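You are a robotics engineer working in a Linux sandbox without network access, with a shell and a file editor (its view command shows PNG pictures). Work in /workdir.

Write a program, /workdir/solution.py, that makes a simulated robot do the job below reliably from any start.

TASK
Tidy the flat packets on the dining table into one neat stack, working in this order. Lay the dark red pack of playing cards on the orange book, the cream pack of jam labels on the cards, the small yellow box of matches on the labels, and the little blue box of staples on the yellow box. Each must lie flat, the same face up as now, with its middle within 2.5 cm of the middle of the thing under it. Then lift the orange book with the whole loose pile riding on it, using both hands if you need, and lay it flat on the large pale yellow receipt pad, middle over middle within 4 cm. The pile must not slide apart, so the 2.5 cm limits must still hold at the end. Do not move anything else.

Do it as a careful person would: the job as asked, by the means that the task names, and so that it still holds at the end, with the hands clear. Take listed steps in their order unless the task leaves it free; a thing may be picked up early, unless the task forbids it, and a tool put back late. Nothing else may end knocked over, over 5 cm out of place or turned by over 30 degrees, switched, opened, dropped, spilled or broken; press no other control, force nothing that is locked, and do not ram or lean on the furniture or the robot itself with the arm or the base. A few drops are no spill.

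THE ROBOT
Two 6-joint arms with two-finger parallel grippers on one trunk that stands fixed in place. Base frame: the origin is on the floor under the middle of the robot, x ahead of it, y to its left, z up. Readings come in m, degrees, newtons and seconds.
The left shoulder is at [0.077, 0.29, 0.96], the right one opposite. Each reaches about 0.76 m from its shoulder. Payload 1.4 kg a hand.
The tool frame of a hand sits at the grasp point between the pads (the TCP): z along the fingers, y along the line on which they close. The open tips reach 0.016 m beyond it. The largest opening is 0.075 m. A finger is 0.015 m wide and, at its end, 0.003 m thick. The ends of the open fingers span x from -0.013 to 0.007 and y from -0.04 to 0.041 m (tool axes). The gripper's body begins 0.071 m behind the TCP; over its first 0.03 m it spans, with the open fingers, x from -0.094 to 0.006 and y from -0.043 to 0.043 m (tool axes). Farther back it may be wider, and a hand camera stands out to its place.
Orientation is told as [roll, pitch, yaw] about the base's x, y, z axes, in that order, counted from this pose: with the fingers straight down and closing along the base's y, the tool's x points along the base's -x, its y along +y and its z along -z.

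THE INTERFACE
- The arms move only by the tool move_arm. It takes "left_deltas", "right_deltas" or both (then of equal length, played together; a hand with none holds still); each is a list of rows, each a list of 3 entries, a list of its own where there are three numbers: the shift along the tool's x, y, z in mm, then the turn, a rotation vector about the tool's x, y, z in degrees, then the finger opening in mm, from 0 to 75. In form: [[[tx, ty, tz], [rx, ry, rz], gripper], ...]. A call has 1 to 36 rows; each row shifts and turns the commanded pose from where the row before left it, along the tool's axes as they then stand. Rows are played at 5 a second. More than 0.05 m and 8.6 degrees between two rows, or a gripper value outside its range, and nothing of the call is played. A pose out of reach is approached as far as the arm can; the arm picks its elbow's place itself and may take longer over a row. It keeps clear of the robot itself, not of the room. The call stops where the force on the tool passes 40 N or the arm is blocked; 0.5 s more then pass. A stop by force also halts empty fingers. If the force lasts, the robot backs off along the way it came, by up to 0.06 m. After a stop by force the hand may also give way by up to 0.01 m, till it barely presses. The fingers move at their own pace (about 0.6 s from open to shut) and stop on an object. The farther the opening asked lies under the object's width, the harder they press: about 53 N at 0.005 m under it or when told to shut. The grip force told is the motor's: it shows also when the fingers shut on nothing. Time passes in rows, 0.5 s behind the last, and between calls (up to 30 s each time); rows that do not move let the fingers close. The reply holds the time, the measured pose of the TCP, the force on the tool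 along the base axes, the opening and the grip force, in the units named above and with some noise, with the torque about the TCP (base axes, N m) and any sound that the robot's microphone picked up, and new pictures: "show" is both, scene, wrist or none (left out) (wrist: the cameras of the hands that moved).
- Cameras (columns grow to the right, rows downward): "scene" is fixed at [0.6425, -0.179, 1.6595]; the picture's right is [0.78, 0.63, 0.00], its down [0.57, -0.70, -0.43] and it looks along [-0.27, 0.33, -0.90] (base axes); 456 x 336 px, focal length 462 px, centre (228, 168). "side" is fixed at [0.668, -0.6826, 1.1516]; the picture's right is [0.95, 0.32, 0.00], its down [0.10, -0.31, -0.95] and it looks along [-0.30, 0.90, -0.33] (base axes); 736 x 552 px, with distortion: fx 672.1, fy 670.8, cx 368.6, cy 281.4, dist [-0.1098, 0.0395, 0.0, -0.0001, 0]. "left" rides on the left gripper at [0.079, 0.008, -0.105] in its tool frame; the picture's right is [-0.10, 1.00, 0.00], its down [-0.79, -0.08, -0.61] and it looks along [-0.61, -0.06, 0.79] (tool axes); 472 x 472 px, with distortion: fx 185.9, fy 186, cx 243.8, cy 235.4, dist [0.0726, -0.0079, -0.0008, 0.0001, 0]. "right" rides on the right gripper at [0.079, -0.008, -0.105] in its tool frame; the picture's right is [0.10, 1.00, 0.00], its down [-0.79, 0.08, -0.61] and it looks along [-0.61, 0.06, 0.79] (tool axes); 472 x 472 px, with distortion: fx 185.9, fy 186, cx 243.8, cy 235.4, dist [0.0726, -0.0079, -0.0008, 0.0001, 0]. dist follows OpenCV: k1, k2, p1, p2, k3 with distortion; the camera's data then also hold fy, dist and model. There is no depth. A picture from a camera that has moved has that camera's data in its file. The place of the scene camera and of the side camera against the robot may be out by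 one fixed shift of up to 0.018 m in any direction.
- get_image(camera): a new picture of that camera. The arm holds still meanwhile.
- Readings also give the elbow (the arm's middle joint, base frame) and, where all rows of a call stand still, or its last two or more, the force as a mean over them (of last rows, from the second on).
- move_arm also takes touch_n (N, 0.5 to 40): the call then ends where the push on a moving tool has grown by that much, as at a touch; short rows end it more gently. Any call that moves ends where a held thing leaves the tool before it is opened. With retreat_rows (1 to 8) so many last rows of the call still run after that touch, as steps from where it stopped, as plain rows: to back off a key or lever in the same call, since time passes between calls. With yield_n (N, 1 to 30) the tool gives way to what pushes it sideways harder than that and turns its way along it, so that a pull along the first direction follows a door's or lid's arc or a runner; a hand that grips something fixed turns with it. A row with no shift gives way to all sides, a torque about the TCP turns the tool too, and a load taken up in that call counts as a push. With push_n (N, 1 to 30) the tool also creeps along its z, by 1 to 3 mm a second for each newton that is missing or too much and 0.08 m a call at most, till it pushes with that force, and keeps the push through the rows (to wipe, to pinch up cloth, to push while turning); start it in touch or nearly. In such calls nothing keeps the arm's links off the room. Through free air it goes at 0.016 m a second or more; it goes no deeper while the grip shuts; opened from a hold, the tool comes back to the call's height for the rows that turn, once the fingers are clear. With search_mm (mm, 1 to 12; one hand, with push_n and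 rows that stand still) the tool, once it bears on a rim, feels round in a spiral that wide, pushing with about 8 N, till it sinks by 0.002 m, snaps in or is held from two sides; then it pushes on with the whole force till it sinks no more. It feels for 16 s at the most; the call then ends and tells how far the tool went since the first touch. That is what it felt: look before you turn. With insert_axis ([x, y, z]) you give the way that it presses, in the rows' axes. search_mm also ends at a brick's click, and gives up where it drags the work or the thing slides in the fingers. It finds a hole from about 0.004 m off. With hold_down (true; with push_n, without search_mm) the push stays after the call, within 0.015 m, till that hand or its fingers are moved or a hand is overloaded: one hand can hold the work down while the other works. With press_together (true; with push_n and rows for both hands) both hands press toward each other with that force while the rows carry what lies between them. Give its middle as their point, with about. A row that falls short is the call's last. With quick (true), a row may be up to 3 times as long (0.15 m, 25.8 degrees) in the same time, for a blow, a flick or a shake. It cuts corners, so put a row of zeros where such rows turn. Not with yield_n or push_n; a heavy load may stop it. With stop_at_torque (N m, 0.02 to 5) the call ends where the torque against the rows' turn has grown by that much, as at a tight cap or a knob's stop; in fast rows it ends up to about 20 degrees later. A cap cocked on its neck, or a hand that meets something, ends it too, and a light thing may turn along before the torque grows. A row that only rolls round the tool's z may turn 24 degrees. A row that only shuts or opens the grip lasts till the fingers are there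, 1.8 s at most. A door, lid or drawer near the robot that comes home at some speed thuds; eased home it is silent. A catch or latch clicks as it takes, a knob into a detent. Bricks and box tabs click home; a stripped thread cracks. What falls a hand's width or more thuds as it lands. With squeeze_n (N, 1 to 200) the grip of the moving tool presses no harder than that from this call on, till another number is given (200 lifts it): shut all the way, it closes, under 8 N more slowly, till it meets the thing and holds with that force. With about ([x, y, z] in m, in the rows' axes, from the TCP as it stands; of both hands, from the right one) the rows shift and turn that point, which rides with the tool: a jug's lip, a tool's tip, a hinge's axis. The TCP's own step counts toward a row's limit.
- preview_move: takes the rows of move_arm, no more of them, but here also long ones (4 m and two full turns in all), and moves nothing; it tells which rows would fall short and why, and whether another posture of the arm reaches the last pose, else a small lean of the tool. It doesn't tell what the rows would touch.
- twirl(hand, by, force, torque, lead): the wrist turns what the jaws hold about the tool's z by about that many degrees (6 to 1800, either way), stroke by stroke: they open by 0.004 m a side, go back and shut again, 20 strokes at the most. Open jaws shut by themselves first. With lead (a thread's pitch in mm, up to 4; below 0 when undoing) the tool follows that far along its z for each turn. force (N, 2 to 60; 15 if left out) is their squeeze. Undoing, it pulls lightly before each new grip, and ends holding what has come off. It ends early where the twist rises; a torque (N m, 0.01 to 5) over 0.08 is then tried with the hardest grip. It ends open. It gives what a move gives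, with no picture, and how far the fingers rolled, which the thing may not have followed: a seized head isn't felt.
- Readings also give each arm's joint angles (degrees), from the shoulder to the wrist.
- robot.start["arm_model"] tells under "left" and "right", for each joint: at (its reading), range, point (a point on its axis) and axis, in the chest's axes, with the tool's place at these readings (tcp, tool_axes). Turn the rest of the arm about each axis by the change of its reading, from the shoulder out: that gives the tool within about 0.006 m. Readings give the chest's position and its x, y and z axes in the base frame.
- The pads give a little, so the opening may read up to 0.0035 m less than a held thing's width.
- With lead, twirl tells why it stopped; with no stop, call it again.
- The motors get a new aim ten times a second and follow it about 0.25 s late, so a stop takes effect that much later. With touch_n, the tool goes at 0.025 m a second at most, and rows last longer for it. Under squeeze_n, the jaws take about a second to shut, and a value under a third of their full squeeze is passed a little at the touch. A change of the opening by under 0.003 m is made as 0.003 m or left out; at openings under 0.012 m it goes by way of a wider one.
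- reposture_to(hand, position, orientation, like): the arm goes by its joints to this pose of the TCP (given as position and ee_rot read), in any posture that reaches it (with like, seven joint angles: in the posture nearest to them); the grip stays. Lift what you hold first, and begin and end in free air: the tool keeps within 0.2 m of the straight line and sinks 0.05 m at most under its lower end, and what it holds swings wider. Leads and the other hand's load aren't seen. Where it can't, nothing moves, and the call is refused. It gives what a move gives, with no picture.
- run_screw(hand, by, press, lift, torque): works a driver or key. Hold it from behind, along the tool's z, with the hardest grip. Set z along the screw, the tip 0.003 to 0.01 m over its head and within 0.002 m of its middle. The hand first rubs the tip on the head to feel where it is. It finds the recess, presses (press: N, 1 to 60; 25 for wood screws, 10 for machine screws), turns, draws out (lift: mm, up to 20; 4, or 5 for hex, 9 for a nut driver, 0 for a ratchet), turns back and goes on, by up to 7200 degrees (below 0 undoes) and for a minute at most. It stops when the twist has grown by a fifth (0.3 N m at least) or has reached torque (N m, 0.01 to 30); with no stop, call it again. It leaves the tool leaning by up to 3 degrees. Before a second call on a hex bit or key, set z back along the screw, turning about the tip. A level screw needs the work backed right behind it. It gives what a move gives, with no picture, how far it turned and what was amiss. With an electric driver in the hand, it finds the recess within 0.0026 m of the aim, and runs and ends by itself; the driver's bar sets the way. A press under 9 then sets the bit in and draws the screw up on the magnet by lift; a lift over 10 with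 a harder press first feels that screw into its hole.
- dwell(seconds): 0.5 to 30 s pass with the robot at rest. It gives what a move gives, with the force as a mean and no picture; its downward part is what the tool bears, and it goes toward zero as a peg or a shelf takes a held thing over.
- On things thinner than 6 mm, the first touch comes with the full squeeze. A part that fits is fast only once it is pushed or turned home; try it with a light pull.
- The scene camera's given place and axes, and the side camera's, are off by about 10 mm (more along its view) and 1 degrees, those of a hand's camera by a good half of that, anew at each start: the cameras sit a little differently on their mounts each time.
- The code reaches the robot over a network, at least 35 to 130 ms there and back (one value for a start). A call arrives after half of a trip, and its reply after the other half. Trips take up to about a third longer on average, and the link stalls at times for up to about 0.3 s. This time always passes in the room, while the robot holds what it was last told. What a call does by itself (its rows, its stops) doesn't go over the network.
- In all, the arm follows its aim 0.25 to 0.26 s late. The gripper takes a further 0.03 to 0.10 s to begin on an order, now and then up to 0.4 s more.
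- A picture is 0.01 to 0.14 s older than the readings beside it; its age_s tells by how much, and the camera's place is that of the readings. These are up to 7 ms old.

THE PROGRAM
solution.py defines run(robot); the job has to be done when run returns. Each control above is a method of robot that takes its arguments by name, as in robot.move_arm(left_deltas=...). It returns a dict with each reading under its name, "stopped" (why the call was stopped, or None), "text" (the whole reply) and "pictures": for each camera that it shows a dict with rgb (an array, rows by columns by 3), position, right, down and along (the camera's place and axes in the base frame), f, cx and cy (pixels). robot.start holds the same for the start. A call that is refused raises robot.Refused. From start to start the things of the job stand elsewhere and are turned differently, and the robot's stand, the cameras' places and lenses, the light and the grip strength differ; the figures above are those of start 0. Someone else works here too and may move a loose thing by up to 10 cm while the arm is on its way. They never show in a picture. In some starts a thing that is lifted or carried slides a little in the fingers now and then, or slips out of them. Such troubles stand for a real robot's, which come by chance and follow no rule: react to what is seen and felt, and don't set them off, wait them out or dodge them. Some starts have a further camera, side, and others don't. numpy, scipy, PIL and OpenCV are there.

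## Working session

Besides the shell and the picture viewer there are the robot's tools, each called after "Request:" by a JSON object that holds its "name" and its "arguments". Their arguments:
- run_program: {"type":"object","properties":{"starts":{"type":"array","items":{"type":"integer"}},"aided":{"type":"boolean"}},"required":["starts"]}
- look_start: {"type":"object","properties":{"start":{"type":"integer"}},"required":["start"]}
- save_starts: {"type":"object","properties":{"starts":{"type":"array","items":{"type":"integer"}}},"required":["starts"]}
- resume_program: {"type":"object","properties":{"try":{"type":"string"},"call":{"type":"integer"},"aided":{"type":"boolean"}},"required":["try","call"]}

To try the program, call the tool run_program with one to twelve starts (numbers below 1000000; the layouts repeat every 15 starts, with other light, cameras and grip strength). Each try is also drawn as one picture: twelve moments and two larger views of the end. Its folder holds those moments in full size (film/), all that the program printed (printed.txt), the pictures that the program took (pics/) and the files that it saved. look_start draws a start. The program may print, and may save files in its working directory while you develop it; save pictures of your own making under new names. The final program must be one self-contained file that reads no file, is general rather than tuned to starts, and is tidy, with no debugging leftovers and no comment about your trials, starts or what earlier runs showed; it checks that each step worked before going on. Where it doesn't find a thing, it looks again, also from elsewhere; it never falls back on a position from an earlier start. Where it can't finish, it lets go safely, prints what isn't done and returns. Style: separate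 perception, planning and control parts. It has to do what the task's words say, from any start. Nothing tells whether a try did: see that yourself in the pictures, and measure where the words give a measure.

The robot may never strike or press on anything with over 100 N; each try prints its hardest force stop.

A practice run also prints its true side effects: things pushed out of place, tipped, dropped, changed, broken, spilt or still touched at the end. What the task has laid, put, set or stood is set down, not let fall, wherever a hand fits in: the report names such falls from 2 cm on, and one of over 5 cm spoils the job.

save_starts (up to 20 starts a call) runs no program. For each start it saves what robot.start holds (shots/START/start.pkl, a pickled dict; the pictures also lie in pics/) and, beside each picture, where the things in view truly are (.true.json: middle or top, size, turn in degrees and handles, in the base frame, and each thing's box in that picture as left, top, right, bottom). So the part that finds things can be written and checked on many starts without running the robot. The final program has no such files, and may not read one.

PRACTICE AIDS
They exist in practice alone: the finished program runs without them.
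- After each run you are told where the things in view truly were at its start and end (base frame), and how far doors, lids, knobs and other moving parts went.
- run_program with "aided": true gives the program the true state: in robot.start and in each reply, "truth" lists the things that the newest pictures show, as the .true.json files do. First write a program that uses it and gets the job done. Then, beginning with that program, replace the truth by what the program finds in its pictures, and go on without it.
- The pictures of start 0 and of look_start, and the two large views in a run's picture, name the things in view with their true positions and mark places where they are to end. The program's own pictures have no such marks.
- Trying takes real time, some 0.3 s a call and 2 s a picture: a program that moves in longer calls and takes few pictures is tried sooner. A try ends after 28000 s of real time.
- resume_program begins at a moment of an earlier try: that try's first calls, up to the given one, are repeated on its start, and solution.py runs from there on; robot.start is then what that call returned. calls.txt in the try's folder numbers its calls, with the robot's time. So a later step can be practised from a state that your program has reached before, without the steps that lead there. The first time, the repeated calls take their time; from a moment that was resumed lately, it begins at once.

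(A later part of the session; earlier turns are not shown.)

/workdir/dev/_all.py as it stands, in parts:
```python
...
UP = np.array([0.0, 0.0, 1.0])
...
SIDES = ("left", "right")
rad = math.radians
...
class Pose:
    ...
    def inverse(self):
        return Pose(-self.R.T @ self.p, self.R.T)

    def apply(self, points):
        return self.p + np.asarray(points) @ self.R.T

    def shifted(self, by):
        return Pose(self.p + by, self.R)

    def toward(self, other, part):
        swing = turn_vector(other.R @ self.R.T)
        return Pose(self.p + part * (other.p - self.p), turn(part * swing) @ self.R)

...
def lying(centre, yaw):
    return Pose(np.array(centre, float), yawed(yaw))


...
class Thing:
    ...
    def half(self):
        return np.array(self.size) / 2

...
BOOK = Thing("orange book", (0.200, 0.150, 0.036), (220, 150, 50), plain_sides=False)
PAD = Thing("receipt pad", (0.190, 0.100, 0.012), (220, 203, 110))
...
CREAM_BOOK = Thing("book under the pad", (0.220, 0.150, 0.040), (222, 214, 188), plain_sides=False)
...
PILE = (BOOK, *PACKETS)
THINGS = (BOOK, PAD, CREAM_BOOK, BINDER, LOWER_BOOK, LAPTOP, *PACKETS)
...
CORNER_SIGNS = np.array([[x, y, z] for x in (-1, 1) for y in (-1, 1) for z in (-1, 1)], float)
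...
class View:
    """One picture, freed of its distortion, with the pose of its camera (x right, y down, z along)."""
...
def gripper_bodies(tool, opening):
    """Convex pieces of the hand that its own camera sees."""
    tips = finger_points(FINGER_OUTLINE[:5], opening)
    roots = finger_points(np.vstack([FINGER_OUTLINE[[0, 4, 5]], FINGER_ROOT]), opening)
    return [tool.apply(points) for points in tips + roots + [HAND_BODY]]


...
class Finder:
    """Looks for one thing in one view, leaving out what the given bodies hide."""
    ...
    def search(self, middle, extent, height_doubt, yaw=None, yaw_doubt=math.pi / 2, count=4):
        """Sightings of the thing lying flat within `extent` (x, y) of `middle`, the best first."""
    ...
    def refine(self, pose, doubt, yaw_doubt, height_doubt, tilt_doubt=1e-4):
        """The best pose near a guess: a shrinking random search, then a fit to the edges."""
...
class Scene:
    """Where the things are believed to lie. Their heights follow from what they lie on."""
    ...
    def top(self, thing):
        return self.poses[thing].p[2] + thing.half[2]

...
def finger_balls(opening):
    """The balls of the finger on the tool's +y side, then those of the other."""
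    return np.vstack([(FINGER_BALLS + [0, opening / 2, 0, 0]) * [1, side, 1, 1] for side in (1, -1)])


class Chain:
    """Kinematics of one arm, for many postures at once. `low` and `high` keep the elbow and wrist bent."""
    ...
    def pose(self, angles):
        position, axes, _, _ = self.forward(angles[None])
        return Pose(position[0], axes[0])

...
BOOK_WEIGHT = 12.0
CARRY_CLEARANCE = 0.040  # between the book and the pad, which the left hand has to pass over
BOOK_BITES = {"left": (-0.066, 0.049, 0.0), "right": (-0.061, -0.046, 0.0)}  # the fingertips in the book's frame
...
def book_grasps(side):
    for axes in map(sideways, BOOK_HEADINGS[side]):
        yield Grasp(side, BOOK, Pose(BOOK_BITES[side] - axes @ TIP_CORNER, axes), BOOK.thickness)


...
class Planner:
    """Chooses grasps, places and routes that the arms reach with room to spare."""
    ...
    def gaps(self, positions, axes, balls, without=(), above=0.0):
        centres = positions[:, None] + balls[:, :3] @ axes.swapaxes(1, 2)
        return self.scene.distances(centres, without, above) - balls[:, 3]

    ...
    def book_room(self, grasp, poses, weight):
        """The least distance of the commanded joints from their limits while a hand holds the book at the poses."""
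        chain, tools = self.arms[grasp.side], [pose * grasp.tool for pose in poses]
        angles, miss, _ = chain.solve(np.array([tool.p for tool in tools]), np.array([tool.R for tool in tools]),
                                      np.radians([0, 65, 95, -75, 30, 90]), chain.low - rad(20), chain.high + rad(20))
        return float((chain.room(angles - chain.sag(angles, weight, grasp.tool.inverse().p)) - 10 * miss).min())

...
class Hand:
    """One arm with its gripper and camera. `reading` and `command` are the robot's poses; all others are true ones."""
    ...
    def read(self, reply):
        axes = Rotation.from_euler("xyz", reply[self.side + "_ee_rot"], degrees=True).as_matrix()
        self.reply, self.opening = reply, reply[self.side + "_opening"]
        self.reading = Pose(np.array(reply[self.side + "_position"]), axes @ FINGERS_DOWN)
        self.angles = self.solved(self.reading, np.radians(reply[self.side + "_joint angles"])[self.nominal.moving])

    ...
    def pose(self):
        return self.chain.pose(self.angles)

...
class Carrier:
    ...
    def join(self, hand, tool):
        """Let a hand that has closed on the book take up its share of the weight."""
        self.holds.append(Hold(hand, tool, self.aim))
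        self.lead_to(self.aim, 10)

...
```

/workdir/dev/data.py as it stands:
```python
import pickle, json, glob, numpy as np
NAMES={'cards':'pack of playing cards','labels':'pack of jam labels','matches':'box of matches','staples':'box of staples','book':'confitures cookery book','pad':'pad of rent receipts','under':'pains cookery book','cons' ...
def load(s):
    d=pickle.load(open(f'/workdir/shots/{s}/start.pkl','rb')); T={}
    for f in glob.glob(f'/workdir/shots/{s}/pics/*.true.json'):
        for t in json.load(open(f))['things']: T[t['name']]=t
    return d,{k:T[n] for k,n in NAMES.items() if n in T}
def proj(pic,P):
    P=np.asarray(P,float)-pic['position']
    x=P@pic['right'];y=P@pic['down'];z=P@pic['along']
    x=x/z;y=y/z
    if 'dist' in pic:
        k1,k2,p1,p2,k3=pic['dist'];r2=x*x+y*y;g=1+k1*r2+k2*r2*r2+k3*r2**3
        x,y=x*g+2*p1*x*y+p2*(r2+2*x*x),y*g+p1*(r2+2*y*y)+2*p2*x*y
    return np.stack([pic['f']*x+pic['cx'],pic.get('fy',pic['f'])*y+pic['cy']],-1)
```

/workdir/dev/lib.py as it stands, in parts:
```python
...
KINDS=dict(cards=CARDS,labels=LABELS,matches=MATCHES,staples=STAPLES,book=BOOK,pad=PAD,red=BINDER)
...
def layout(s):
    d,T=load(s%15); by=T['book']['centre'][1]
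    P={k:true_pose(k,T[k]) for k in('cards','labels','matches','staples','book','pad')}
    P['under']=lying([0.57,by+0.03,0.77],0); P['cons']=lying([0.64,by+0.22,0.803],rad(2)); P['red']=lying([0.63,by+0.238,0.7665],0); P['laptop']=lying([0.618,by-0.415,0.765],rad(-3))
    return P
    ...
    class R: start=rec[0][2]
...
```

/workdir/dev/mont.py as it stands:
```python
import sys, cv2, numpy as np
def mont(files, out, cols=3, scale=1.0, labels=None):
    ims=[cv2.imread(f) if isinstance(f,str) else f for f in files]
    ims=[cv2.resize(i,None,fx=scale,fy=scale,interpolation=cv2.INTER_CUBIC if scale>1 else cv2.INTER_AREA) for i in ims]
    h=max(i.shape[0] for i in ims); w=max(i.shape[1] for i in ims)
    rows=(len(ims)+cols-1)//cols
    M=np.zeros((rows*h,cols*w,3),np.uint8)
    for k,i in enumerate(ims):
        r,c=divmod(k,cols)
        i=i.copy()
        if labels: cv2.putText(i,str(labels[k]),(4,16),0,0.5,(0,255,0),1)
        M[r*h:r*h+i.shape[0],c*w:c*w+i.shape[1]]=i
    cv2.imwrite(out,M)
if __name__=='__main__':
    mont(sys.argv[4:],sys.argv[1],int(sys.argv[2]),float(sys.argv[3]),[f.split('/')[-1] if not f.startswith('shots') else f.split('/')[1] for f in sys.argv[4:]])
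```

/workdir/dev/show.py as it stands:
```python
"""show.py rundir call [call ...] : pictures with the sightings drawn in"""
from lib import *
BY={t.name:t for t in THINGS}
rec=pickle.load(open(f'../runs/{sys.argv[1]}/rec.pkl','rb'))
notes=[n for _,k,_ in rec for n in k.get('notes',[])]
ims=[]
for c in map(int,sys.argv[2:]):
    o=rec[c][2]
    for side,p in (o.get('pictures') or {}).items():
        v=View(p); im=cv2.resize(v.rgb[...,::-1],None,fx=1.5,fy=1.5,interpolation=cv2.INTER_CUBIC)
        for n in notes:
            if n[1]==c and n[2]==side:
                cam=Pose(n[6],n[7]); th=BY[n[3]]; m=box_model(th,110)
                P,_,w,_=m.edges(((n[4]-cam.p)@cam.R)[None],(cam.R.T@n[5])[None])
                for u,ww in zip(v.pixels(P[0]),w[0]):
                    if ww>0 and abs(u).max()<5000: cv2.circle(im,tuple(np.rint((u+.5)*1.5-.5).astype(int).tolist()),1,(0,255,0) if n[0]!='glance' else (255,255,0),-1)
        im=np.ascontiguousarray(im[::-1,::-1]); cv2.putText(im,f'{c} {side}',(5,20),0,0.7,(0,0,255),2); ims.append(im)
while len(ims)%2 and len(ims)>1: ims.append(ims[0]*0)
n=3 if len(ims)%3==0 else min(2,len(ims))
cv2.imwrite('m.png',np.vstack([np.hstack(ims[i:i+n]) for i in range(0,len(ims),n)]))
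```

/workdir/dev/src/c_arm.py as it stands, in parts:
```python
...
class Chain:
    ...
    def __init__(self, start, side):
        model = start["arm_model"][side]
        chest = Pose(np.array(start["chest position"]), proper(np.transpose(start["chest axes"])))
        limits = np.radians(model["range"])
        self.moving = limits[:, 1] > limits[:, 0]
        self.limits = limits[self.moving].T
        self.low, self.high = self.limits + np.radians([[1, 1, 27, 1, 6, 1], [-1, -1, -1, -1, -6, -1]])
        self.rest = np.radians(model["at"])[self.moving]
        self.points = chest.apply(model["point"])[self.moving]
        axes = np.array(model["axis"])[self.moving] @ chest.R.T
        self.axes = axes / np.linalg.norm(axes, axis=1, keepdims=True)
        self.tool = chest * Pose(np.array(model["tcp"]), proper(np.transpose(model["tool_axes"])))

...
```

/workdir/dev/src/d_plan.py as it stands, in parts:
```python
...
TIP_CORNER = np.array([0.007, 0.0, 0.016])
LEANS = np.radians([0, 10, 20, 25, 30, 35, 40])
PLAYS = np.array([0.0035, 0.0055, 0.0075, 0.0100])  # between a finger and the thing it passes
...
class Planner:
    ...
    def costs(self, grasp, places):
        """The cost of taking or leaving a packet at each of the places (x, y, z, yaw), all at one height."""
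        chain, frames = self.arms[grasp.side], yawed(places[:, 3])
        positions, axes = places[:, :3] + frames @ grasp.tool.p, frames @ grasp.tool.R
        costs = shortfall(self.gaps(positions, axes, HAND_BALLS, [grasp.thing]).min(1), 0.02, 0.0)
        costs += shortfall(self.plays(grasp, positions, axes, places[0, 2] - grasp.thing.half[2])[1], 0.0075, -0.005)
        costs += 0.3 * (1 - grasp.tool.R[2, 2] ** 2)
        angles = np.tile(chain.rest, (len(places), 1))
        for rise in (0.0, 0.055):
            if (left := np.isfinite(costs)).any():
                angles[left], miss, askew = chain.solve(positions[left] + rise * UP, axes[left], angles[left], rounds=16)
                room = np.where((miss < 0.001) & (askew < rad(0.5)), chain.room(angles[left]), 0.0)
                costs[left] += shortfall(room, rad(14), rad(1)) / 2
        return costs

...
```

```bash
cd /workdir/dev; export OMP_NUM_THREADS=1
sed -i 's/\[\[1, 1, 27, 1, 6, 1\]/[[1, 1, 32, 1, 6, 1]/' src/c_arm.py; sed -i 's/for rise in (0.0, 0.055):/for rise in (0.0, 0.05):/; s/LEANS = np.radians(\[0, 10, 20, 25, 30, 35, 40\])/LEANS = np.radians([0, 10, 20, 25, 30, 35, 40, 44])/' src/d_plan.py
python3 pl1.py 0 2 5 7 12 9 1
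python3 - <<'E'
from lib import *
rec=pickle.load(open('../runs/011_start5/rec.pkl','rb'))
for i in range(36,56):
    n,k,o=rec[i]
    rows=k.get('left_deltas') or []
    c=[t for t in o.get('truth') or [] if 'cards' in t['name']]
    print(i,o['time_s'],len(rows),(np.sum([r[0] for r in rows],0) if rows else ''),o['left_position'],o['left_ee_rot'],np.array(o['left_joint angles']).round(),o['left_ft_force'],c and c[0]['centre'],bool(o.get('pictures')))
E
```

```text
layout 0
  g cards  [r w60 lean40 h90 c1.8 m0.5 b14] el64/0 yaw0 -> base h-0 c0.1 0s
   labels  [r w60 lean35 h52 c0.1 m7.5 b36] el49/0 yaw0 -> base h-0 c0.1 0s
  matches  [r w50 lean35 h85 c0.1 m10.0 b37] el45/0 yaw0 -> base h-0 c0.1 0s
  staples  [l w35 lean44 h-61 c0.2 m10.0 b19] el45/0 yaw-15 -> base h-15 c0.1 0s
layout 2
  g cards  [l w60 lean44 h90 c0.1 m7.5 b20] el43/0 yaw0 -> base h-0 c0.2 0s
   labels  [r w60 lean35 h51 c0.1 m7.5 b36] el49/0 yaw-0 -> base h-0 c0.1 0s
  matches  [r w50 lean35 h-8 c0.1 m10.0 b42] el45/0 yaw0 -> base h-0 c0.1 0s
  staples  [r w35 lean40 h-36 c0.1 m10.0 b28] el54/0 yaw-0 -> base h-0 c0.1 1s
layout 5
  g cards  [l w60 lean44 h-90 c0.2 m5.5 b20] el43/0 yaw0 -> base h-0 c0.2 0s
   labels  [r w60 lean35 h90 c0.1 m7.5 b35] el49/0 yaw0 -> base h-0 c0.1 0s
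  matches  [r w50 lean35 h42 c0.1 m10.0 b42] el45/0 yaw-0 -> base h-0 c0.1 0s
  staples  [r w35 lean40 h51 c0.1 m10.0 b28] el54/0 yaw-0 -> base h-0 c0.1 1s
layout 7
  g cards  [l w60 lean40 h90 c0.9 m7.5 b11] el44/0 yaw-15 -> base h-15 c0.1 2s
   labels  [r w60 lean40 h-0 c0.1 m7.5 b25] el48/0 yaw-15 -> base h-15 c0.1 0s
  matches  [r w50 lean40 h35 c0.1 m10.0 b30] el44/0 yaw-15 -> base h-15 c0.1 0s
  staples  [l w35 lean44 h-69 c0.2 m10.0 b19] el45/0 yaw-15 -> base h-15 c0.1 1s
layout 12
  g cards  [r w60 lean30 h90 c0.1 m7.5 b52] el54/0 yaw0 -> base h-0 c0.1 0s
   labels  [r w60 lean30 h60 c0.1 m7.5 b47] el51/0 yaw0 -> base h-0 c0.1 0s
  matches  [r w50 lean30 h93 c0.1 m7.5 b53] el47/0 yaw-0 -> base h-0 c0.1 0s
  staples  [r w60 lean44 h1 c0.2 m7.5 b19] el46/0 yaw-15 -> base h75 c0.1 0s
layout 9
  g cards  [l w60 lean0 h-90 c0.0 m7.5 b87] el113/0 yaw75 -> [0.382 0.209] h75 c0.0 [r w60 lean35 h75 c0.1 m7.5 b32] el65/0 yaw0 -> base h-0 c0.1 4s
   labels  [r w60 lean30 h-0 c0.1 m7.5 b47] el51/0 yaw0 -> base h-0 c0.1 0s
  matches  [l w50 lean0 h-69 c0.0 m10.0 b33] el81/0 yaw0 -> [0.397 0.089] h-0 c0.0 [r w50 lean30 h-0 c0.1 m10.0 b53] el47/0 yaw0 -> base h-0 c0.1 8s
  staples  [r w35 lean35 h80 c0.4 m4.6 b16] el55/0 yaw0 -> base h-0 c0.1 1s
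layout 1
  g cards  [l w60 lean0 h-90 c0.0 m7.5 b92] el115/0 yaw75 -> [0.375 0.209] h75 c0.0 [r w60 lean35 h75 c0.1 m7.5 b37] el66/0 yaw0 -> base h-0 c0.1 5s
   labels  [r w60 lean30 h10 c0.1 m7.5 b41] el51/0 yaw0 -> base h-0 c0.1 0s
  matches  [r w50 lean30 h-0 c0.1 m10.0 b53] el47/0 yaw0 -> base h-0 c0.1 0s
  staples  [r w35 lean35 h42 c0.1 m10.0 b40] el56/0 yaw0 -> base h-0 c0.1 1s
36 95.3 1 [0. 0. 0.] [0.4134, 0.2604, 0.7669] [-4.5, -39.5, -89.5] [  -5.   40.    0.  105.   44.   51. -100.] [-4.2, -0.5, 1.8] [0.411, 0.261, 0.758] False
37 96.1 1 [0. 0. 0.] [0.4135, 0.2604, 0.7669] [-4.4, -39.5, -89.5] [  -5.   40.    0.  105.   44.   51. -100.] [-4.7, -1.3, 1.3] [0.411, 0.261, 0.758] False
38 97.8 6 [-27.139  -1.418 -32.92 ] [0.4093, 0.2603, 0.7984] [-6.0, -39.6, -88.5] [  -5.   36.    0.  104.   51.   51. -100.] [0.0, 0.0, -2.4] [0.406, 0.261, 0.789] False
39 99.8 7 [-34.382   1.614 -42.204] [0.4159, 0.2613, 0.8531] [-4.7, -39.5, -89.1] [ -5.  30.   0.  98.  61.  51. -99.] [-0.7, 0.3, -4.8] [0.413, 0.263, 0.843] False
40 101.4 5 [-31.432  -6.062 -39.448] [0.4154, 0.2616, 0.9047] [-6.2, -39.5, -88.2] [ -5.  28.   0.  90.  73.  51. -99.] [-0.3, -0.7, -3.5] [0.413, 0.263, 0.894] False
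41 109.1 36 [-236.581  -14.983   89.038] [0.562, -0.0052, 0.8882] [7.3, -30.0, -25.6] [ 34.  69.   0.  20.  62. 101.   7.] [-4.2, 2.6, -1.7] [0.568, -0.019, 0.924] False
42 110.1 2 [ -7.773 -21.632   1.31 ] [0.5648, -0.0294, 0.892] [5.4, -34.5, -20.7] [ 36.  70.   0.  20.  59. 104.  13.] [-3.7, 3.9, -1.1] [0.557, -0.036, 0.903] False
43 111.0 2 [ 9.24  -0.92  12.027] [0.5696, -0.0325, 0.8924] [4.8, -36.3, -19.9] [ 36.  67.   0.  26.  53. 104.  13.] [-5.8, 4.5, -0.4] [0.547, -0.028, 0.873] False
44 111.8 1 [0. 0. 0.] [0.5676, -0.0315, 0.8899] [5.0, -35.7, -20.1] [ 36.  67.   0.  26.  54. 104.  13.] [-9.0, 7.3, -1.5] [0.554, -0.032, 0.886] True
45 113.8 6 [11.449 -5.024 38.048] [0.5712, -0.0334, 0.838] [5.8, -33.1, -20.4] [ 36.  76.   0.  20.  54. 104.  13.] [0.1, -0.3, -0.1] [0.564, -0.04, 0.853] False
46 115.0 3 [-16.593  -0.771  -6.363] [0.5914, -0.0465, 0.8753] [3.1, -40.3, -18.7] [ 36.  74.   0.  16.  51. 104.  13.] [-3.8, 2.8, 0.8] [0.574, -0.047, 0.859] False
47 116.3 4 [25.931  4.232  9.347] [0.5902, -0.0449, 0.8786] [2.6, -41.6, -18.1] [ 36.  67.   0.  32.  42. 104.  14.] [-11.4, 7.4, 1.7] [0.555, -0.033, 0.834] False
48 117.7 4 [25.186  2.497 13.117] [0.5726, -0.032, 0.8358] [5.4, -33.8, -19.8] [ 36.  72.   0.  28.  49. 104.  14.] [-0.1, 0.0, 2.6] [0.561, -0.038, 0.834] False
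49 118.5 1 [0. 0. 0.] [0.5727, -0.032, 0.8358] [5.4, -33.9, -19.8] [ 36.  72.   0.  28.  49. 104.  14.] [1.2, 0.4, 3.2] [0.561, -0.038, 0.834] True
50 119.6 1 [0. 0. 0.] [0.5718, -0.0312, 0.8338] [5.5, -33.6, -19.8] [ 36.  72.   0.  29.  49. 104.  14.] [-2.5, 0.6, 3.3] [0.561, -0.038, 0.834] False
51 120.3 1 [0. 0. 0.] [0.5718, -0.0312, 0.8338] [5.5, -33.6, -19.8] [ 36.  72.   0.  29.  49. 104.  14.] [-1.4, 1.0, 2.7] [0.561, -0.038, 0.834] False
52 121.9 5 [-22.595   0.575 -25.599] [0.564, -0.0262, 0.8394] [6.3, -30.8, -20.6] [ 36.  76.   0.  18.  58. 104.  13.] [3.4, -2.6, -1.8] [0.561, -0.038, 0.834] False
53 124.3 9 [-52.186  -2.601 -40.026] [0.5886, -0.0448, 0.9282] [1.6, -43.1, -18.0] [ 36.  69.   0.  17.  53. 104.  13.] [-3.3, 2.7, 1.5] [0.561, -0.038, 0.834] False
54 125.7 4 [24.371  2.805 14.02 ] [0.5719, -0.0321, 0.8727] [5.1, -34.8, -20.2] [ 36.  72.   0.  19.  56. 104.  13.] [5.5, -4.0, -1.4] [0.561, -0.038, 0.834] False
55 126.4 1 [0. 0. 0.] [0.5743, -0.0334, 0.8733] [4.9, -35.4, -20.1] [ 36.  72.   0.  19.  56. 104.  13.] [5.6, -3.9, -1.8] [0.561, -0.038, 0.834] True
```

```bash
cd /workdir/dev; export OMP_NUM_THREADS=1
cat > k5.py <<'E'
from lib import *
import _all as A
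for s in (0,1,8):
    d,_=load(s); P=layout(s); sc=Scene(); sc.poses={KINDS[k]:p for k,p in P.items()}
    pl=Planner(sc,{side:Chain(d,side) for side in SIDES})
    start=sc.poses[BOOK]; height=sc.top(PAD)+CARRY_CLEARANCE+BOOK.half[2]
    lifted=Pose(np.array([start.p[0]+0.02,start.p[1],height]),start.R)
    print('by',start.p[1])
    for rb in ((-0.061,-0.046,0),(-0.066,-0.046,0)):
      A.BOOK_BITES['right']=rb
      print(' right rooms',rb,[(round(math.degrees(math.atan2(g.tool.R[1,2],g.tool.R[0,2]))),round(math.degrees(pl.book_room(g,[start,lifted],BOOK_WEIGHT)),1)) for g in list(book_grasps('right'))[::2]])
    A.BOOK_BITES['right']=(-0.061,-0.046,0)
    room,right=max(((pl.book_room(g,[start,lifted],BOOK_WEIGHT),g) for g in book_grasps('right')),key=lambda i:i[0])
    for lb in ((-0.066,0.049,0),(-0.070,0.053,0)):
      A.BOOK_BITES['left']=lb
      for yaw in (-10,-5,0,5):
        out=[]
        for left in list(book_grasps('left'))[1::2]:
            best=None
            for ox,oy in itertools.product(np.arange(-0.028,-0.015,0.002),np.arange(-0.016,0.011,0.004)):
                if math.hypot(ox,oy)>0.0271: continue
                place=lying([sc.poses[PAD].p[0]+ox,sc.poses[PAD].p[1]+oy,sc.top(PAD)+0.018],rad(yaw)); g=[]
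                for gr in (right,left):
                    t=place*gr.tool
                    g+=[pl.gaps(t.p[None],t.R[None],finger_balls(0.036),w).min() for w in ([x for x in THINGS if x is not PAD],[*PILE,PAD])]
                c=3*max(0.014-g[0],0)+3*max(0.014-g[2],0)+6*max(0.002-g[1],0)+6*max(0.003-g[3],0)+math.hypot(ox,oy)
                if best is None or c<best[0]: best=(c,ox,oy,g,place)
            c,ox,oy,g,place=best; above=place.shifted(0.04*UP)
            path=[lifted.toward(above,p) for p in np.linspace(0,1,5)]+[place]
            rooms=[round(math.degrees(pl.book_room(gr,path,BOOK_WEIGHT/2))) for gr in (right,left)]
            out.append(f"h{math.degrees(math.atan2(left.tool.R[1,2],left.tool.R[0,2])):.0f} ({ox*1000:.0f},{oy*1000:.0f}) {(1000*np.array(g)).round().astype(int)} {rooms}")
        print(' ',lb[:2],yaw,' | '.join(out))
E
python3 k5.py
```

```text
by -0.04
 right rooms (-0.061, -0.046, 0) [(60, -15.0), (63, -12.2), (66, -9.5), (69, -6.7), (72, -4.0), (75, -1.2)]
 right rooms (-0.066, -0.046, 0) [(60, -16.4), (63, -13.6), (66, -10.9), (69, -8.1), (72, -5.4), (75, -2.6)]
  (-0.066, 0.049) -10 h-71 (-24,-12) [22  2 -3  4] [10, -12] | h-65 (-24,-12) [22  2  2  4] [10, -6] | h-59 (-24,-12) [22  2  7  3] [10, -1] | h-53 (-24,-12) [22  2 13  3] [10, 0]
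  (-0.066, 0.049) -5 h-71 (-24,-8) [15  2  6  3] [10, -7] | h-65 (-26,-4) [15  1 14  5] [10, -2] | h-59 (-24,-8) [15  2 16  3] [10, 4] | h-53 (-24,-8) [15  2 21  2] [10, 0]
  (-0.066, 0.049) 0 h-71 (-26,0) [ 8  2 17  4] [10, -3] | h-65 (-26,0) [ 8  2 22  4] [10, 3] | h-59 (-26,0) [ 8  2 27  4] [10, 4] | h-53 (-26,0) [ 8  2 28  3] [10, 0]
  (-0.066, 0.049) 5 h-71 (-26,4) [ 0  2 25  3] [10, 2] | h-65 (-26,4) [ 0  2 31  3] [10, 7] | h-59 (-26,4) [ 0  2 32  2] [10, 3] | h-53 (-26,0) [ 0  2 33  2] [10, -2]
  (-0.07, 0.053) -10 h-71 (-24,-12) [22  2  1  5] [10, -12] | h-65 (-24,-12) [22  2  6  5] [10, -7] | h-59 (-24,-12) [22  2 12  5] [10, -1] | h-53 (-22,-12) [20  2 15  5] [10, -1]
  (-0.07, 0.053) -5 h-71 (-26,-4) [15  1 13  6] [10, -8] | h-65 (-24,-8) [15  2 15  5] [10, -2] | h-59 (-24,-8) [15  2 21  5] [10, 3] | h-53 (-24,-8) [15  2 24  5] [10, -1]
  (-0.07, 0.053) 0 h-71 (-26,-4) [ 9  2 21  5] [10, -3] | h-65 (-26,-4) [ 9  2 26  4] [10, 3] | h-59 (-26,-4) [ 9  2 31  4] [10, 3] | h-53 (-26,-4) [ 9  2 32  3] [10, -1]
  (-0.07, 0.053) 5 h-71 (-24,-8) [ 3  5 24  1] [10, 3] | h-65 (-26,-4) [ 2  5 34  2] [10, 6] | h-59 (-26,-4) [ 2  5 36  2] [10, 1] | h-53 (-26,-4) [ 2  5 38  3] [10, -3]
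by -0.09
 right rooms (-0.061, -0.046, 0) [(60, -13.3), (63, -10.6), (66, -7.8), (69, -5.0), (72, -2.3), (75, 0.5)]
 right rooms (-0.066, -0.046, 0) [(60, -14.7), (63, -11.9), (66, -9.2), (69, -6.4), (72, -3.7), (75, -0.9)]
  (-0.066, 0.049) -10 h-71 (-24,-12) [22  2 -3  4] [4, -6] | h-65 (-24,-12) [22  2  2  4] [4, -1] | h-59 (-24,-12) [22  2  7  3] [4, 5] | h-53 (-24,-12) [22  2 13  3] [4, 3]
  (-0.066, 0.049) -5 h-71 (-24,-8) [15  2  6  3] [4, -1] | h-65 (-26,-4) [15  1 14  5] [4, 4] | h-59 (-24,-8) [15  2 16  3] [4, 6] | h-53 (-24,-8) [15  2 21  2] [4, 2]
  (-0.066, 0.049) 0 h-71 (-26,0) [ 8  2 17  4] [4, 3] | h-65 (-26,0) [ 8  2 22  4] [4, 9] | h-59 (-26,0) [ 8  2 27  4] [4, 5] | h-53 (-26,0) [ 8  2 28  3] [4, 0]
  (-0.066, 0.049) 5 h-71 (-26,4) [ 0  2 25  3] [4, 8] | h-65 (-26,4) [ 0  2 31  3] [4, 5] | h-59 (-26,4) [ 0  2 32  2] [4, 0] | h-53 (-26,0) [ 0  2 33  2] [4, -5]
  (-0.07, 0.053) -10 h-71 (-24,-12) [22  2  1  5] [4, -7] | h-65 (-24,-12) [22  2  6  5] [4, -1] | h-59 (-24,-12) [22  2 12  5] [4, 5] | h-53 (-22,-12) [20  2 15  5] [4, 2]
  (-0.07, 0.053) -5 h-71 (-26,-4) [15  1 13  6] [4, -3] | h-65 (-24,-8) [15  2 15  5] [4, 4] | h-59 (-24,-8) [15  2 21  5] [4, 5] | h-53 (-24,-8) [15  2 24  5] [4, 1]
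  (-0.07, 0.053) 0 h-71 (-26,-4) [ 9  2 21  5] [4, 3] | h-65 (-26,-4) [ 9  2 26  4] [4, 8] | h-59 (-26,-4) [ 9  2 31  4] [4, 4] | h-53 (-26,-4) [ 9  2 32  3] [4, -1]
  (-0.07, 0.053) 5 h-71 (-24,-8) [ 3  5 24  1] [4, 8] | h-65 (-26,-4) [ 2  5 34  2] [4, 3] | h-59 (-26,-4) [ 2  5 36  2] [4, -1] | h-53 (-26,-4) [ 2  5 38  3] [4, -6]
by -0.14
 right rooms (-0.061, -0.046, 0) [(60, -10.4), (63, -7.6), (66, -4.9), (69, -2.1), (72, 0.3), (75, -2.5)]
 right rooms (-0.066, -0.046, 0) [(60, -11.7), (63, -8.9), (66, -6.2), (69, -3.5), (72, -0.8), (75, -2.6)]
  (-0.066, 0.049) -10 h-71 (-24,-12) [25  1 -3  4] [1, -1] | h-65 (-24,-12) [25  1  2  4] [1, 5] | h-59 (-24,-12) [25  1  7  3] [1, 9] | h-53 (-24,-12) [25  1 13  3] [1, 5]
  (-0.066, 0.049) -5 h-71 (-24,-8) [17  2  6  3] [1, 4] | h-65 (-24,-8) [17  2 11  3] [1, 10] | h-59 (-22,-8) [15  2 14  3] [1, 8] | h-53 (-22,-8) [15  2 19  2] [1, 4]
  (-0.066, 0.049) 0 h-71 (-26,0) [11  2 17  4] [1, 9] | h-65 (-26,0) [11  2 22  4] [1, 8] | h-59 (-26,0) [11  2 27  4] [1, 3] | h-53 (-26,0) [11  2 28  3] [1, -1]
  (-0.066, 0.049) 5 h-71 (-26,4) [ 2  2 25  3] [1, 8] | h-65 (-26,4) [ 2  2 31  3] [1, 3] | h-59 (-26,0) [ 3  2 32  2] [1, -2] | h-53 (-26,0) [ 3  2 33  2] [1, -6]
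  (-0.07, 0.053) -10 h-71 (-26,4) [22 -3  9  9] [1, -3] | h-65 (-24,-12) [25  1  6  5] [1, 5] | h-59 (-24,-12) [25  1 12  5] [1, 8] | h-53 (-22,-12) [23  1 15  5] [1, 4]
  (-0.07, 0.053) -5 h-71 (-24,-8) [17  2 10  5] [1, 4] | h-65 (-22,-8) [15  2 13  5] [1, 10] | h-59 (-22,-8) [15  2 19  5] [1, 7] | h-53 (-22,-8) [15  2 22  5] [1, 3]
  (-0.07, 0.053) 0 h-71 (-26,-4) [11  2 21  5] [1, 9] | h-65 (-26,-4) [11  2 26  4] [1, 7] | h-59 (-26,-4) [11  2 31  4] [1, 2] | h-53 (-26,-4) [11  2 32  3] [1, -2]
  (-0.07, 0.053) 5 h-71 (-26,0) [ 3  2 29  3] [1, 7] | h-65 (-26,-4) [ 5  5 34  2] [1, 2] | h-59 (-26,-4) [ 5  5 36  2] [1, -3] | h-53 (-26,-4) [ 5  5 38  3] [1, -7]
```

```bash
cd /workdir/dev; export OMP_NUM_THREADS=1; python3 show.py 010_start0 245 246 249 250
```

```text
(no output)
```

View /workdir/dev/m.png

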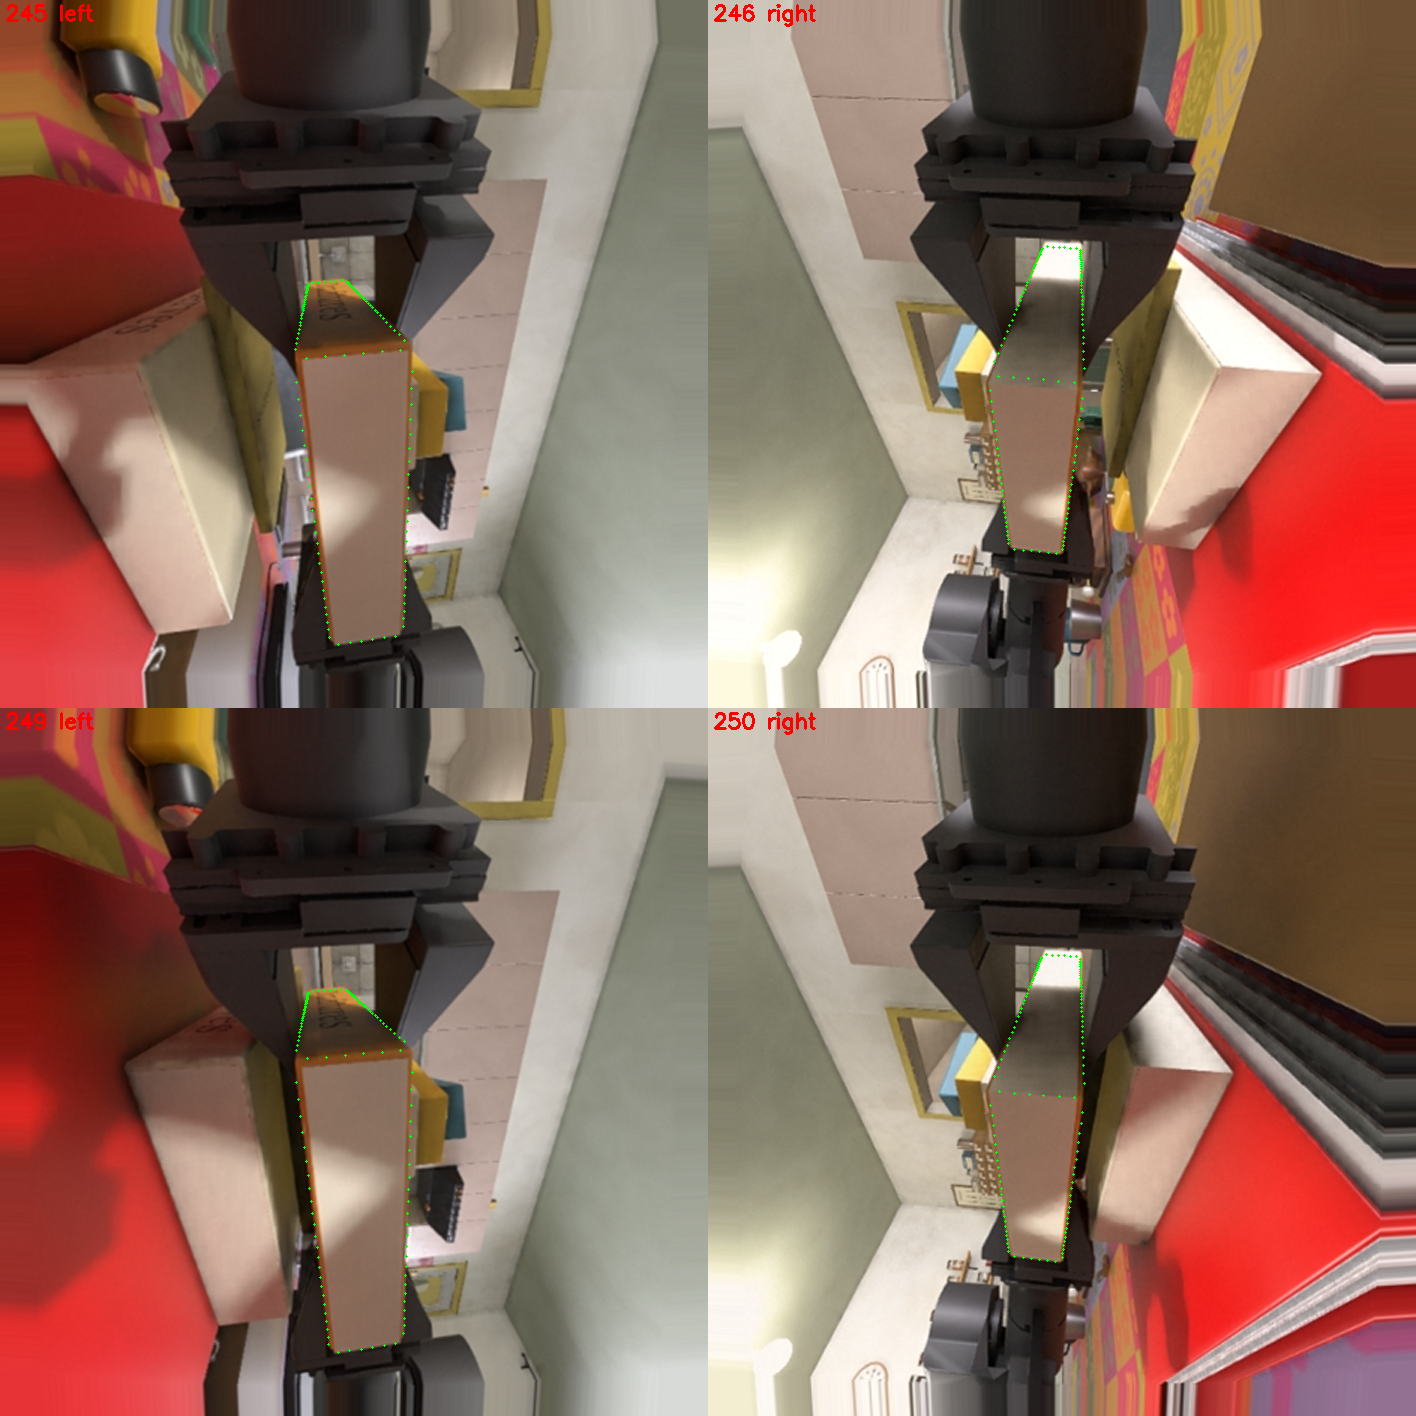

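```bash
cd /workdir/dev; export OMP_NUM_THREADS=1
cat > pv.py <<'E'
from lib import *
TR={PAD:"pad of rent receipts",CREAM_BOOK:"conserves cookery book",BOOK:"confitures cookery book"}
for r in sys.argv[1:]:
    rec=pickle.load(open(f'../runs/{r}/rec.pkl','rb')); print(r)
    class R: start=rec[0][2]
    H={s:Hand(R,s) for s in SIDES}
    T0={t['name']:t for t in R.start['truth']}
    print({k:(v['centre'],v['size'],v['yaw']) for k,v in T0.items() if k in TR.values()})
    notes=[n for _,k,_ in rec for n in k.get('notes',[])]
    for n in notes:
        if n[0]!='watch' or n[4][0]<0.6: continue
        o=rec[n[1]][2]; T=dict(T0); T.update({t['name']:t for t in o['truth']}); v=View(o['pictures'][n[2]]); v.camera=Pose(n[6],n[7])
        tool=v.camera*H[n[2]].mount.inverse(); book=Pose(n[4],n[5])
        bodies=gripper_bodies(tool,0.036)+[book.apply(CORNER_SIGNS*BOOK.half)]
        eb=n[4]-T[TR[BOOK]]['centre']; line=f"{n[1]} {n[2][0]} book {n[4]} err {(1000*eb).round(1)}"
        for th,yaw in ((PAD,90),(CREAM_BOOK,0)):
            c=np.array(T[TR[th]]['centre']); g=lying(c+eb+[0.003,-0.002,0.001],rad(yaw))
            f=Finder(v,th,bodies+([lying(T[TR[PAD]]['centre']+eb,rad(90)).apply(CORNER_SIGNS*PAD.half)] if th is CREAM_BOOK else []))
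            s=f.refine(g,0.006,rad(2),0.004)
            line+=f" | q {s.quality:.2f} seen {s.seen:.2f} rel {(1000*(s.pose.p-c-eb)).round(1)} yaw {math.degrees(s.pose.yaw):.1f}"
        print(line)
E
python3 pv.py 010_start0 011_start3 011_start5
```

```text
010_start0
{'confitures cookery book': ([0.57, -0.04, 0.808], [0.036, 0.15, 0.2], 90.0), 'pad of rent receipts': ([0.64, 0.18, 0.829], [0.1, 0.19, 0.012], 180.0), 'conserves cookery book': ([0.64, 0.18, 0.803], [0.04, 0.15, 0.22], 92.0)}
240 l book [0.606 0.073 0.894] err [2.6 2.4 2.6] | q 1.16 seen 0.26 rel [0.1 2.4 0.1] yaw 89.9 | q 1.04 seen 0.22 rel [ 4.9 -3.  -3.9] yaw 0.2
241 r book [0.605 0.071 0.894] err [ 1.7 -0.2  2.8] | q 1.93 seen 1.00 rel [-0.8  0.3  0.2] yaw 89.8 | q 1.70 seen 0.44 rel [-0.6  0.9 -0.3] yaw -0.1
245 l book [0.621 0.182 0.892] err [3.9 2.4 0. ] | q 1.66 seen 0.67 rel [1.9 2.4 0.1] yaw 90.1 | q 1.60 seen 0.43 rel [ 0.1  1.5 -0.7] yaw -0.2
246 r book [0.62  0.182 0.896] err [3.  2.2 4.2] | q 1.61 seen 0.65 rel [-0.7 -2.2  0.2] yaw 89.6 | q 1.45 seen 0.45 rel [-3.9 -2.3 -0.2] yaw -0.2
249 l book [0.62  0.181 0.86 ] err [6.  1.1 0.6] | q 1.31 seen 0.25 rel [-0.3  2.6  0.5] yaw 89.7 | q 1.20 seen 0.35 rel [ 3.8 -0.8 -2.2] yaw -0.3
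250 r book [0.619 0.182 0.863] err [4.9 1.7 4.3] | q 1.29 seen 0.20 rel [-0.8 -2.8 -0.3] yaw 89.2 | q 1.24 seen 0.35 rel [-0.8 -3.2 -1. ] yaw 0.1
011_start3
{'confitures cookery book': ([0.57, -0.09, 0.808], [0.036, 0.15, 0.2], 90.0), 'pad of rent receipts': ([0.64, 0.13, 0.829], [0.1, 0.19, 0.012], 180.0)}
394 l book [0.627 0.128 0.892] err [3.8 1.5 0.8] | q 1.37 seen 0.57 rel [ 3.9 -1.5 -1. ] yaw 88.2 | q 1.39 seen 0.43 rel [-0.5  0.7 -0.1] yaw -1.1
395 r book [0.627 0.124 0.893] err [ 3.6 -1.6  2.1] | q 1.36 seen 0.66 rel [0.2 0.5 1.2] yaw 89.8 | q 1.52 seen 0.40 rel [0.6 0.5 0.9] yaw -0.1
467 l book [0.604 0.103 0.871] err [ 4.5 -0.9  0.3] | q 0.83 seen 0.22 rel [-1.4 -1.9  0.3] yaw 89.0 | q 1.22 seen 0.37 rel [ 0.7  0.5 -1.3] yaw -0.4
470 l book [0.608 0.103 0.885] err [ 3.2 -0.3  1.1] | q 1.18 seen 0.55 rel [ 2.  14.7 -1.4] yaw 87.7 | q 1.32 seen 0.39 rel [ 0.6  1.  -0.7] yaw -0.1
472 l book [0.617 0.104 0.894] err [ 3.2 -0.7  0.9] | q 1.29 seen 0.65 rel [-0.9  2.5 -0.2] yaw 87.9 | q 1.36 seen 0.39 rel [ 0.7  1.4 -0.6] yaw -0.1
476 l book [0.617 0.102 0.894] err [ 2.7 -3.   0.3] | q 1.43 seen 0.59 rel [ 1.1  1.6 -0.1] yaw 87.2 | q 1.33 seen 0.39 rel [ 1.2  1.8 -0.1] yaw -0.0
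482 l book [0.618 0.102 0.895] err [ 3.3 -2.9 -0.2] | q 1.36 seen 0.51 rel [ 2.2  1.1 -0.7] yaw 86.7 | q 1.40 seen 0.38 rel [-2.   2.1  0. ] yaw -0.3
483 r book [0.619 0.098 0.896] err [ 3.7 -6.9  1. ] | q 1.64 seen 0.74 rel [ 0.1 -1.7 -0.7] yaw 87.0 | q 1.32 seen 0.43 rel [-0.8 -2.8 -0.5] yaw 0.0
486 l book [0.622 0.144 0.898] err [ 3.2 -0.1  0.1] | q 1.53 seen 0.65 rel [0.4 1.3 0.3] yaw 87.1 | q 1.38 seen 0.39 rel [0.4 0.9 0.6] yaw -0.2
487 r book [0.623 0.142 0.9  ] err [ 4.3 -2.5  1.9] | q 1.56 seen 0.66 rel [-2.8 -3.8 -0.4] yaw 86.8 | q 1.48 seen 0.41 rel [-3.  -7.7  0.2] yaw -0.3
011_start5
{'confitures cookery book': ([0.57, -0.04, 0.808], [0.036, 0.15, 0.2], 90.0), 'pad of rent receipts': ([0.64, 0.18, 0.829], [0.1, 0.19, 0.012], 180.0), 'conserves cookery book': ([0.64, 0.18, 0.803], [0.04, 0.15, 0.22], 92.0)}
306 l book [0.62  0.184 0.893] err [-0.3  7.2  1.8] | q 1.51 seen 0.71 rel [ 4.4 -5.8 -1.2] yaw 91.2 | q 1.41 seen 0.40 rel [1.9 0.5 0.7] yaw -0.5
307 r book [0.622 0.179 0.894] err [1.6 2.4 2.6] | q 1.68 seen 0.66 rel [-1.6 -1.9  0.2] yaw 90.2 | q 1.15 seen 0.42 rel [-1.2 -2.3  0.1] yaw -0.1
```

```bash
cd /workdir; cat runs/011_start5/printed.txt runs/011_start22/printed.txt; tail -3 runs/011_start5/calls.txt | cut -c1-200; python3 - <<'E'
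import re,glob,numpy as np
rows=[]
for f in sorted(glob.glob('runs/01[01]*/log.txt')):
    L=open(f).read().split('\n')
    for a,b in zip(L,L[1:]):
        m=re.search(r'sight (\w) (\w+) q ([\d.]+) seen ([\d.]+).* err \[(.*?)\]',a)
        if m:
            e=np.linalg.norm([float(x) for x in m[5].split()]); g=re.search(r'gauge \[(.*?)\]',b)
            d=np.linalg.norm([float(x) for x in g[1].split()]) if g else -1
            rows.append((float(m[3]),d,e,m[2],f[5:16],a.split()[0],m[4]))
rows.sort()
for r in rows[:32]: print('q %.2f dev %.0f err %.0f'%r[:3],*r[3:])
print(len(rows), np.percentile([r[1] for r in rows if r[1]>0],[50,90,97,100]))
E
cat dev/ev2.py
```

```text
Setback: the pack of jam labels is not where it was.
Setback: a move was stopped in row 5 (right hand): the held thing left the tool; the commanded pose is now the measured one.
Setback: a move was stopped in row 5 (right hand): the held thing left the tool; the commanded pose is now the measured one.
Setback: the pack of playing cards is not where it was.
Setback: the fingers did not close on the pack of playing cards.
Setback: the fingers did not close on the pack of playing cards.
339 596.2 s move_arm
340 597.0 s move_arm
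341 602.7 s move_arm
q 1.20 dev -1 err 11 cards 011_start22 [130] 1.00
q 1.24 dev -1 err 45 labels 011_start5/ [64] 0.98
q 1.29 dev 11 err 224 cards 011_start22 [257] 1.00
q 1.30 dev 11 err 226 cards 011_start22 [215] 1.00
q 1.32 dev 2 err 2 book 010_start0/ [193] 0.43
q 1.45 dev 23 err 224 cards 011_start22 [253] 1.00
q 1.46 dev 2 err 5 cards 011_start3/ [66] 1.00
q 1.49 dev 2 err 2 cards 011_start16 [26] 1.00
q 1.51 dev 16 err 17 cards 011_start22 [124] 1.00
q 1.54 dev 6 err 7 book 010_start0/ [201] 0.76
q 1.55 dev 6 err 8 book 011_start3/ [340] 0.54
q 1.56 dev 4 err 5 book 011_start3/ [351] 0.76
q 1.56 dev 7 err 8 book 011_start3/ [447] 0.80
q 1.56 dev 8 err 8 staples 010_start0/ [152] 1.00
q 1.56 dev 9 err 14 book 011_start5/ [263] 0.76
q 1.57 dev 8 err 9 book 011_start3/ [445] 0.61
q 1.58 dev 1 err 2 book 011_start3/ [439] 0.67
q 1.59 dev -1 err 4 pad 011_start3/ [433] 0.24
q 1.59 dev 1 err 5 cards 011_start5/ [27] 1.00
q 1.61 dev 2 err 1 labels 011_start5/ [131] 1.00
q 1.61 dev 6 err 6 labels 011_start5/ [61] 1.00
q 1.62 dev 7 err 7 book 011_start5/ [255] 0.62
q 1.62 dev 37 err 226 cards 011_start22 [209] 0.86
q 1.64 dev 2 err 3 book 011_start3/ [346] 0.59
q 1.65 dev 2 err 1 labels 011_start5/ [92] 1.00
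q 1.65 dev 7 err 3 book 011_start5/ [261] 0.61
q 1.66 dev 3 err 4 labels 011_start5/ [127] 1.00
q 1.71 dev 5 err 4 book 010_start0/ [199] 0.59
q 1.73 dev 8 err 5 matches 011_start5/ [169] 1.00
q 1.76 dev 2 err 4 matches 011_start5/ [229] 1.00
q 1.77 dev 1 err 5 cards 011_start22 [27] 1.00
q 1.77 dev 2 err 5 cards 010_start0/ [27] 1.00
120 [ 4.50461534  9.1825119  14.57498324 36.94503281]
from lib import *
import glob,re
from multiprocessing import Pool
ORDER=['book','pad','cons','red','under','laptop','cards','labels','matches','staples']
def one(path):
    s=int(re.search(r'start(\d+)',path).group(1)); V=[v for v in views_of(path) if v.name!='scene'][:int(sys.argv[2])]; P=layout(s); sc=Scene(); out=[]; t0=time.time()
    for k in ORDER:
        th=KINDS[k]; z=P[k].p[2]
        if k in('book','pad'): mid,ext=[0.58,0,z],(0.16,0.36)
        elif k in('cons','red'): mid,ext=[*sc.poses[PAD].p[:2],z],(0.1,0.1)
        elif k=='under': mid,ext=[*sc.poses[BOOK].p[:2],z],(0.08,0.08)
        elif k=='laptop': mid,ext=[0.58,0,z],(0.16,0.7)
        else: mid,ext=[0.44,0.03,z],(0.17,0.48)
        C=sc.candidates(V,th,np.array(mid),ext,0.005)
        ok=[flat_distance(p.p,P[k].p)<0.025 and abs(wrap(p.yaw-P[k].yaw,math.pi))<rad(8) for m,p in C]
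        if C: sc.poses[th]=lying([*C[0][1].p[:2],z],C[0][1].yaw)
        cols=[np.median(v.rgb.reshape(-1,3)[v.index(v.project(P[k].apply(box_model(th,36).top)))],0) for v in V if sc.finder(v,th,z).share_seen(P[k])>0.8]
        out.append(dict(s=s,k=k,first=bool(ok and ok[0]),good=max([m for (m,p),o in zip(C,ok) if o],default=0),bad=max([m for (m,p),o in zip(C,ok) if not o],default=0),err=(C[0][1].p-P[k].p) if C else np.zeros(3),dyaw=wrap(C[0][1].yaw-P[k].yaw,math.pi) if C else 0,cols=cols,t=time.time()-t0))
    return out
if __name__=='__main__':
    R=sum(Pool(2).map(one,sorted(glob.glob(sys.argv[1])),1),[])
    print('time',np.mean([r['t'] for r in R if r['k']=='staples']))
    for k in ORDER:
        rs=[r for r in R if r['k']==k]; E=np.array([r['err'] for r in rs if r['first']]).reshape(-1,3)*1000; cols=sum([r['cols'] for r in rs],[])
        print(k,sum(r['first'] for r in rs),'/',len(rs),'err',E.mean(0).round(1),E.std(0).round(1),'yaw',np.degrees(np.std([r['dyaw'] for r in rs if r['first']])).round(1),'col',np.median(cols,0) if cols else None,'miss',[r['s'] for r in rs if not r['first']])
        print('    good',np.array([r['good'] for r in rs]).round(2)); print('    bad ',np.array([r['bad'] for r in rs]).round(2))
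```

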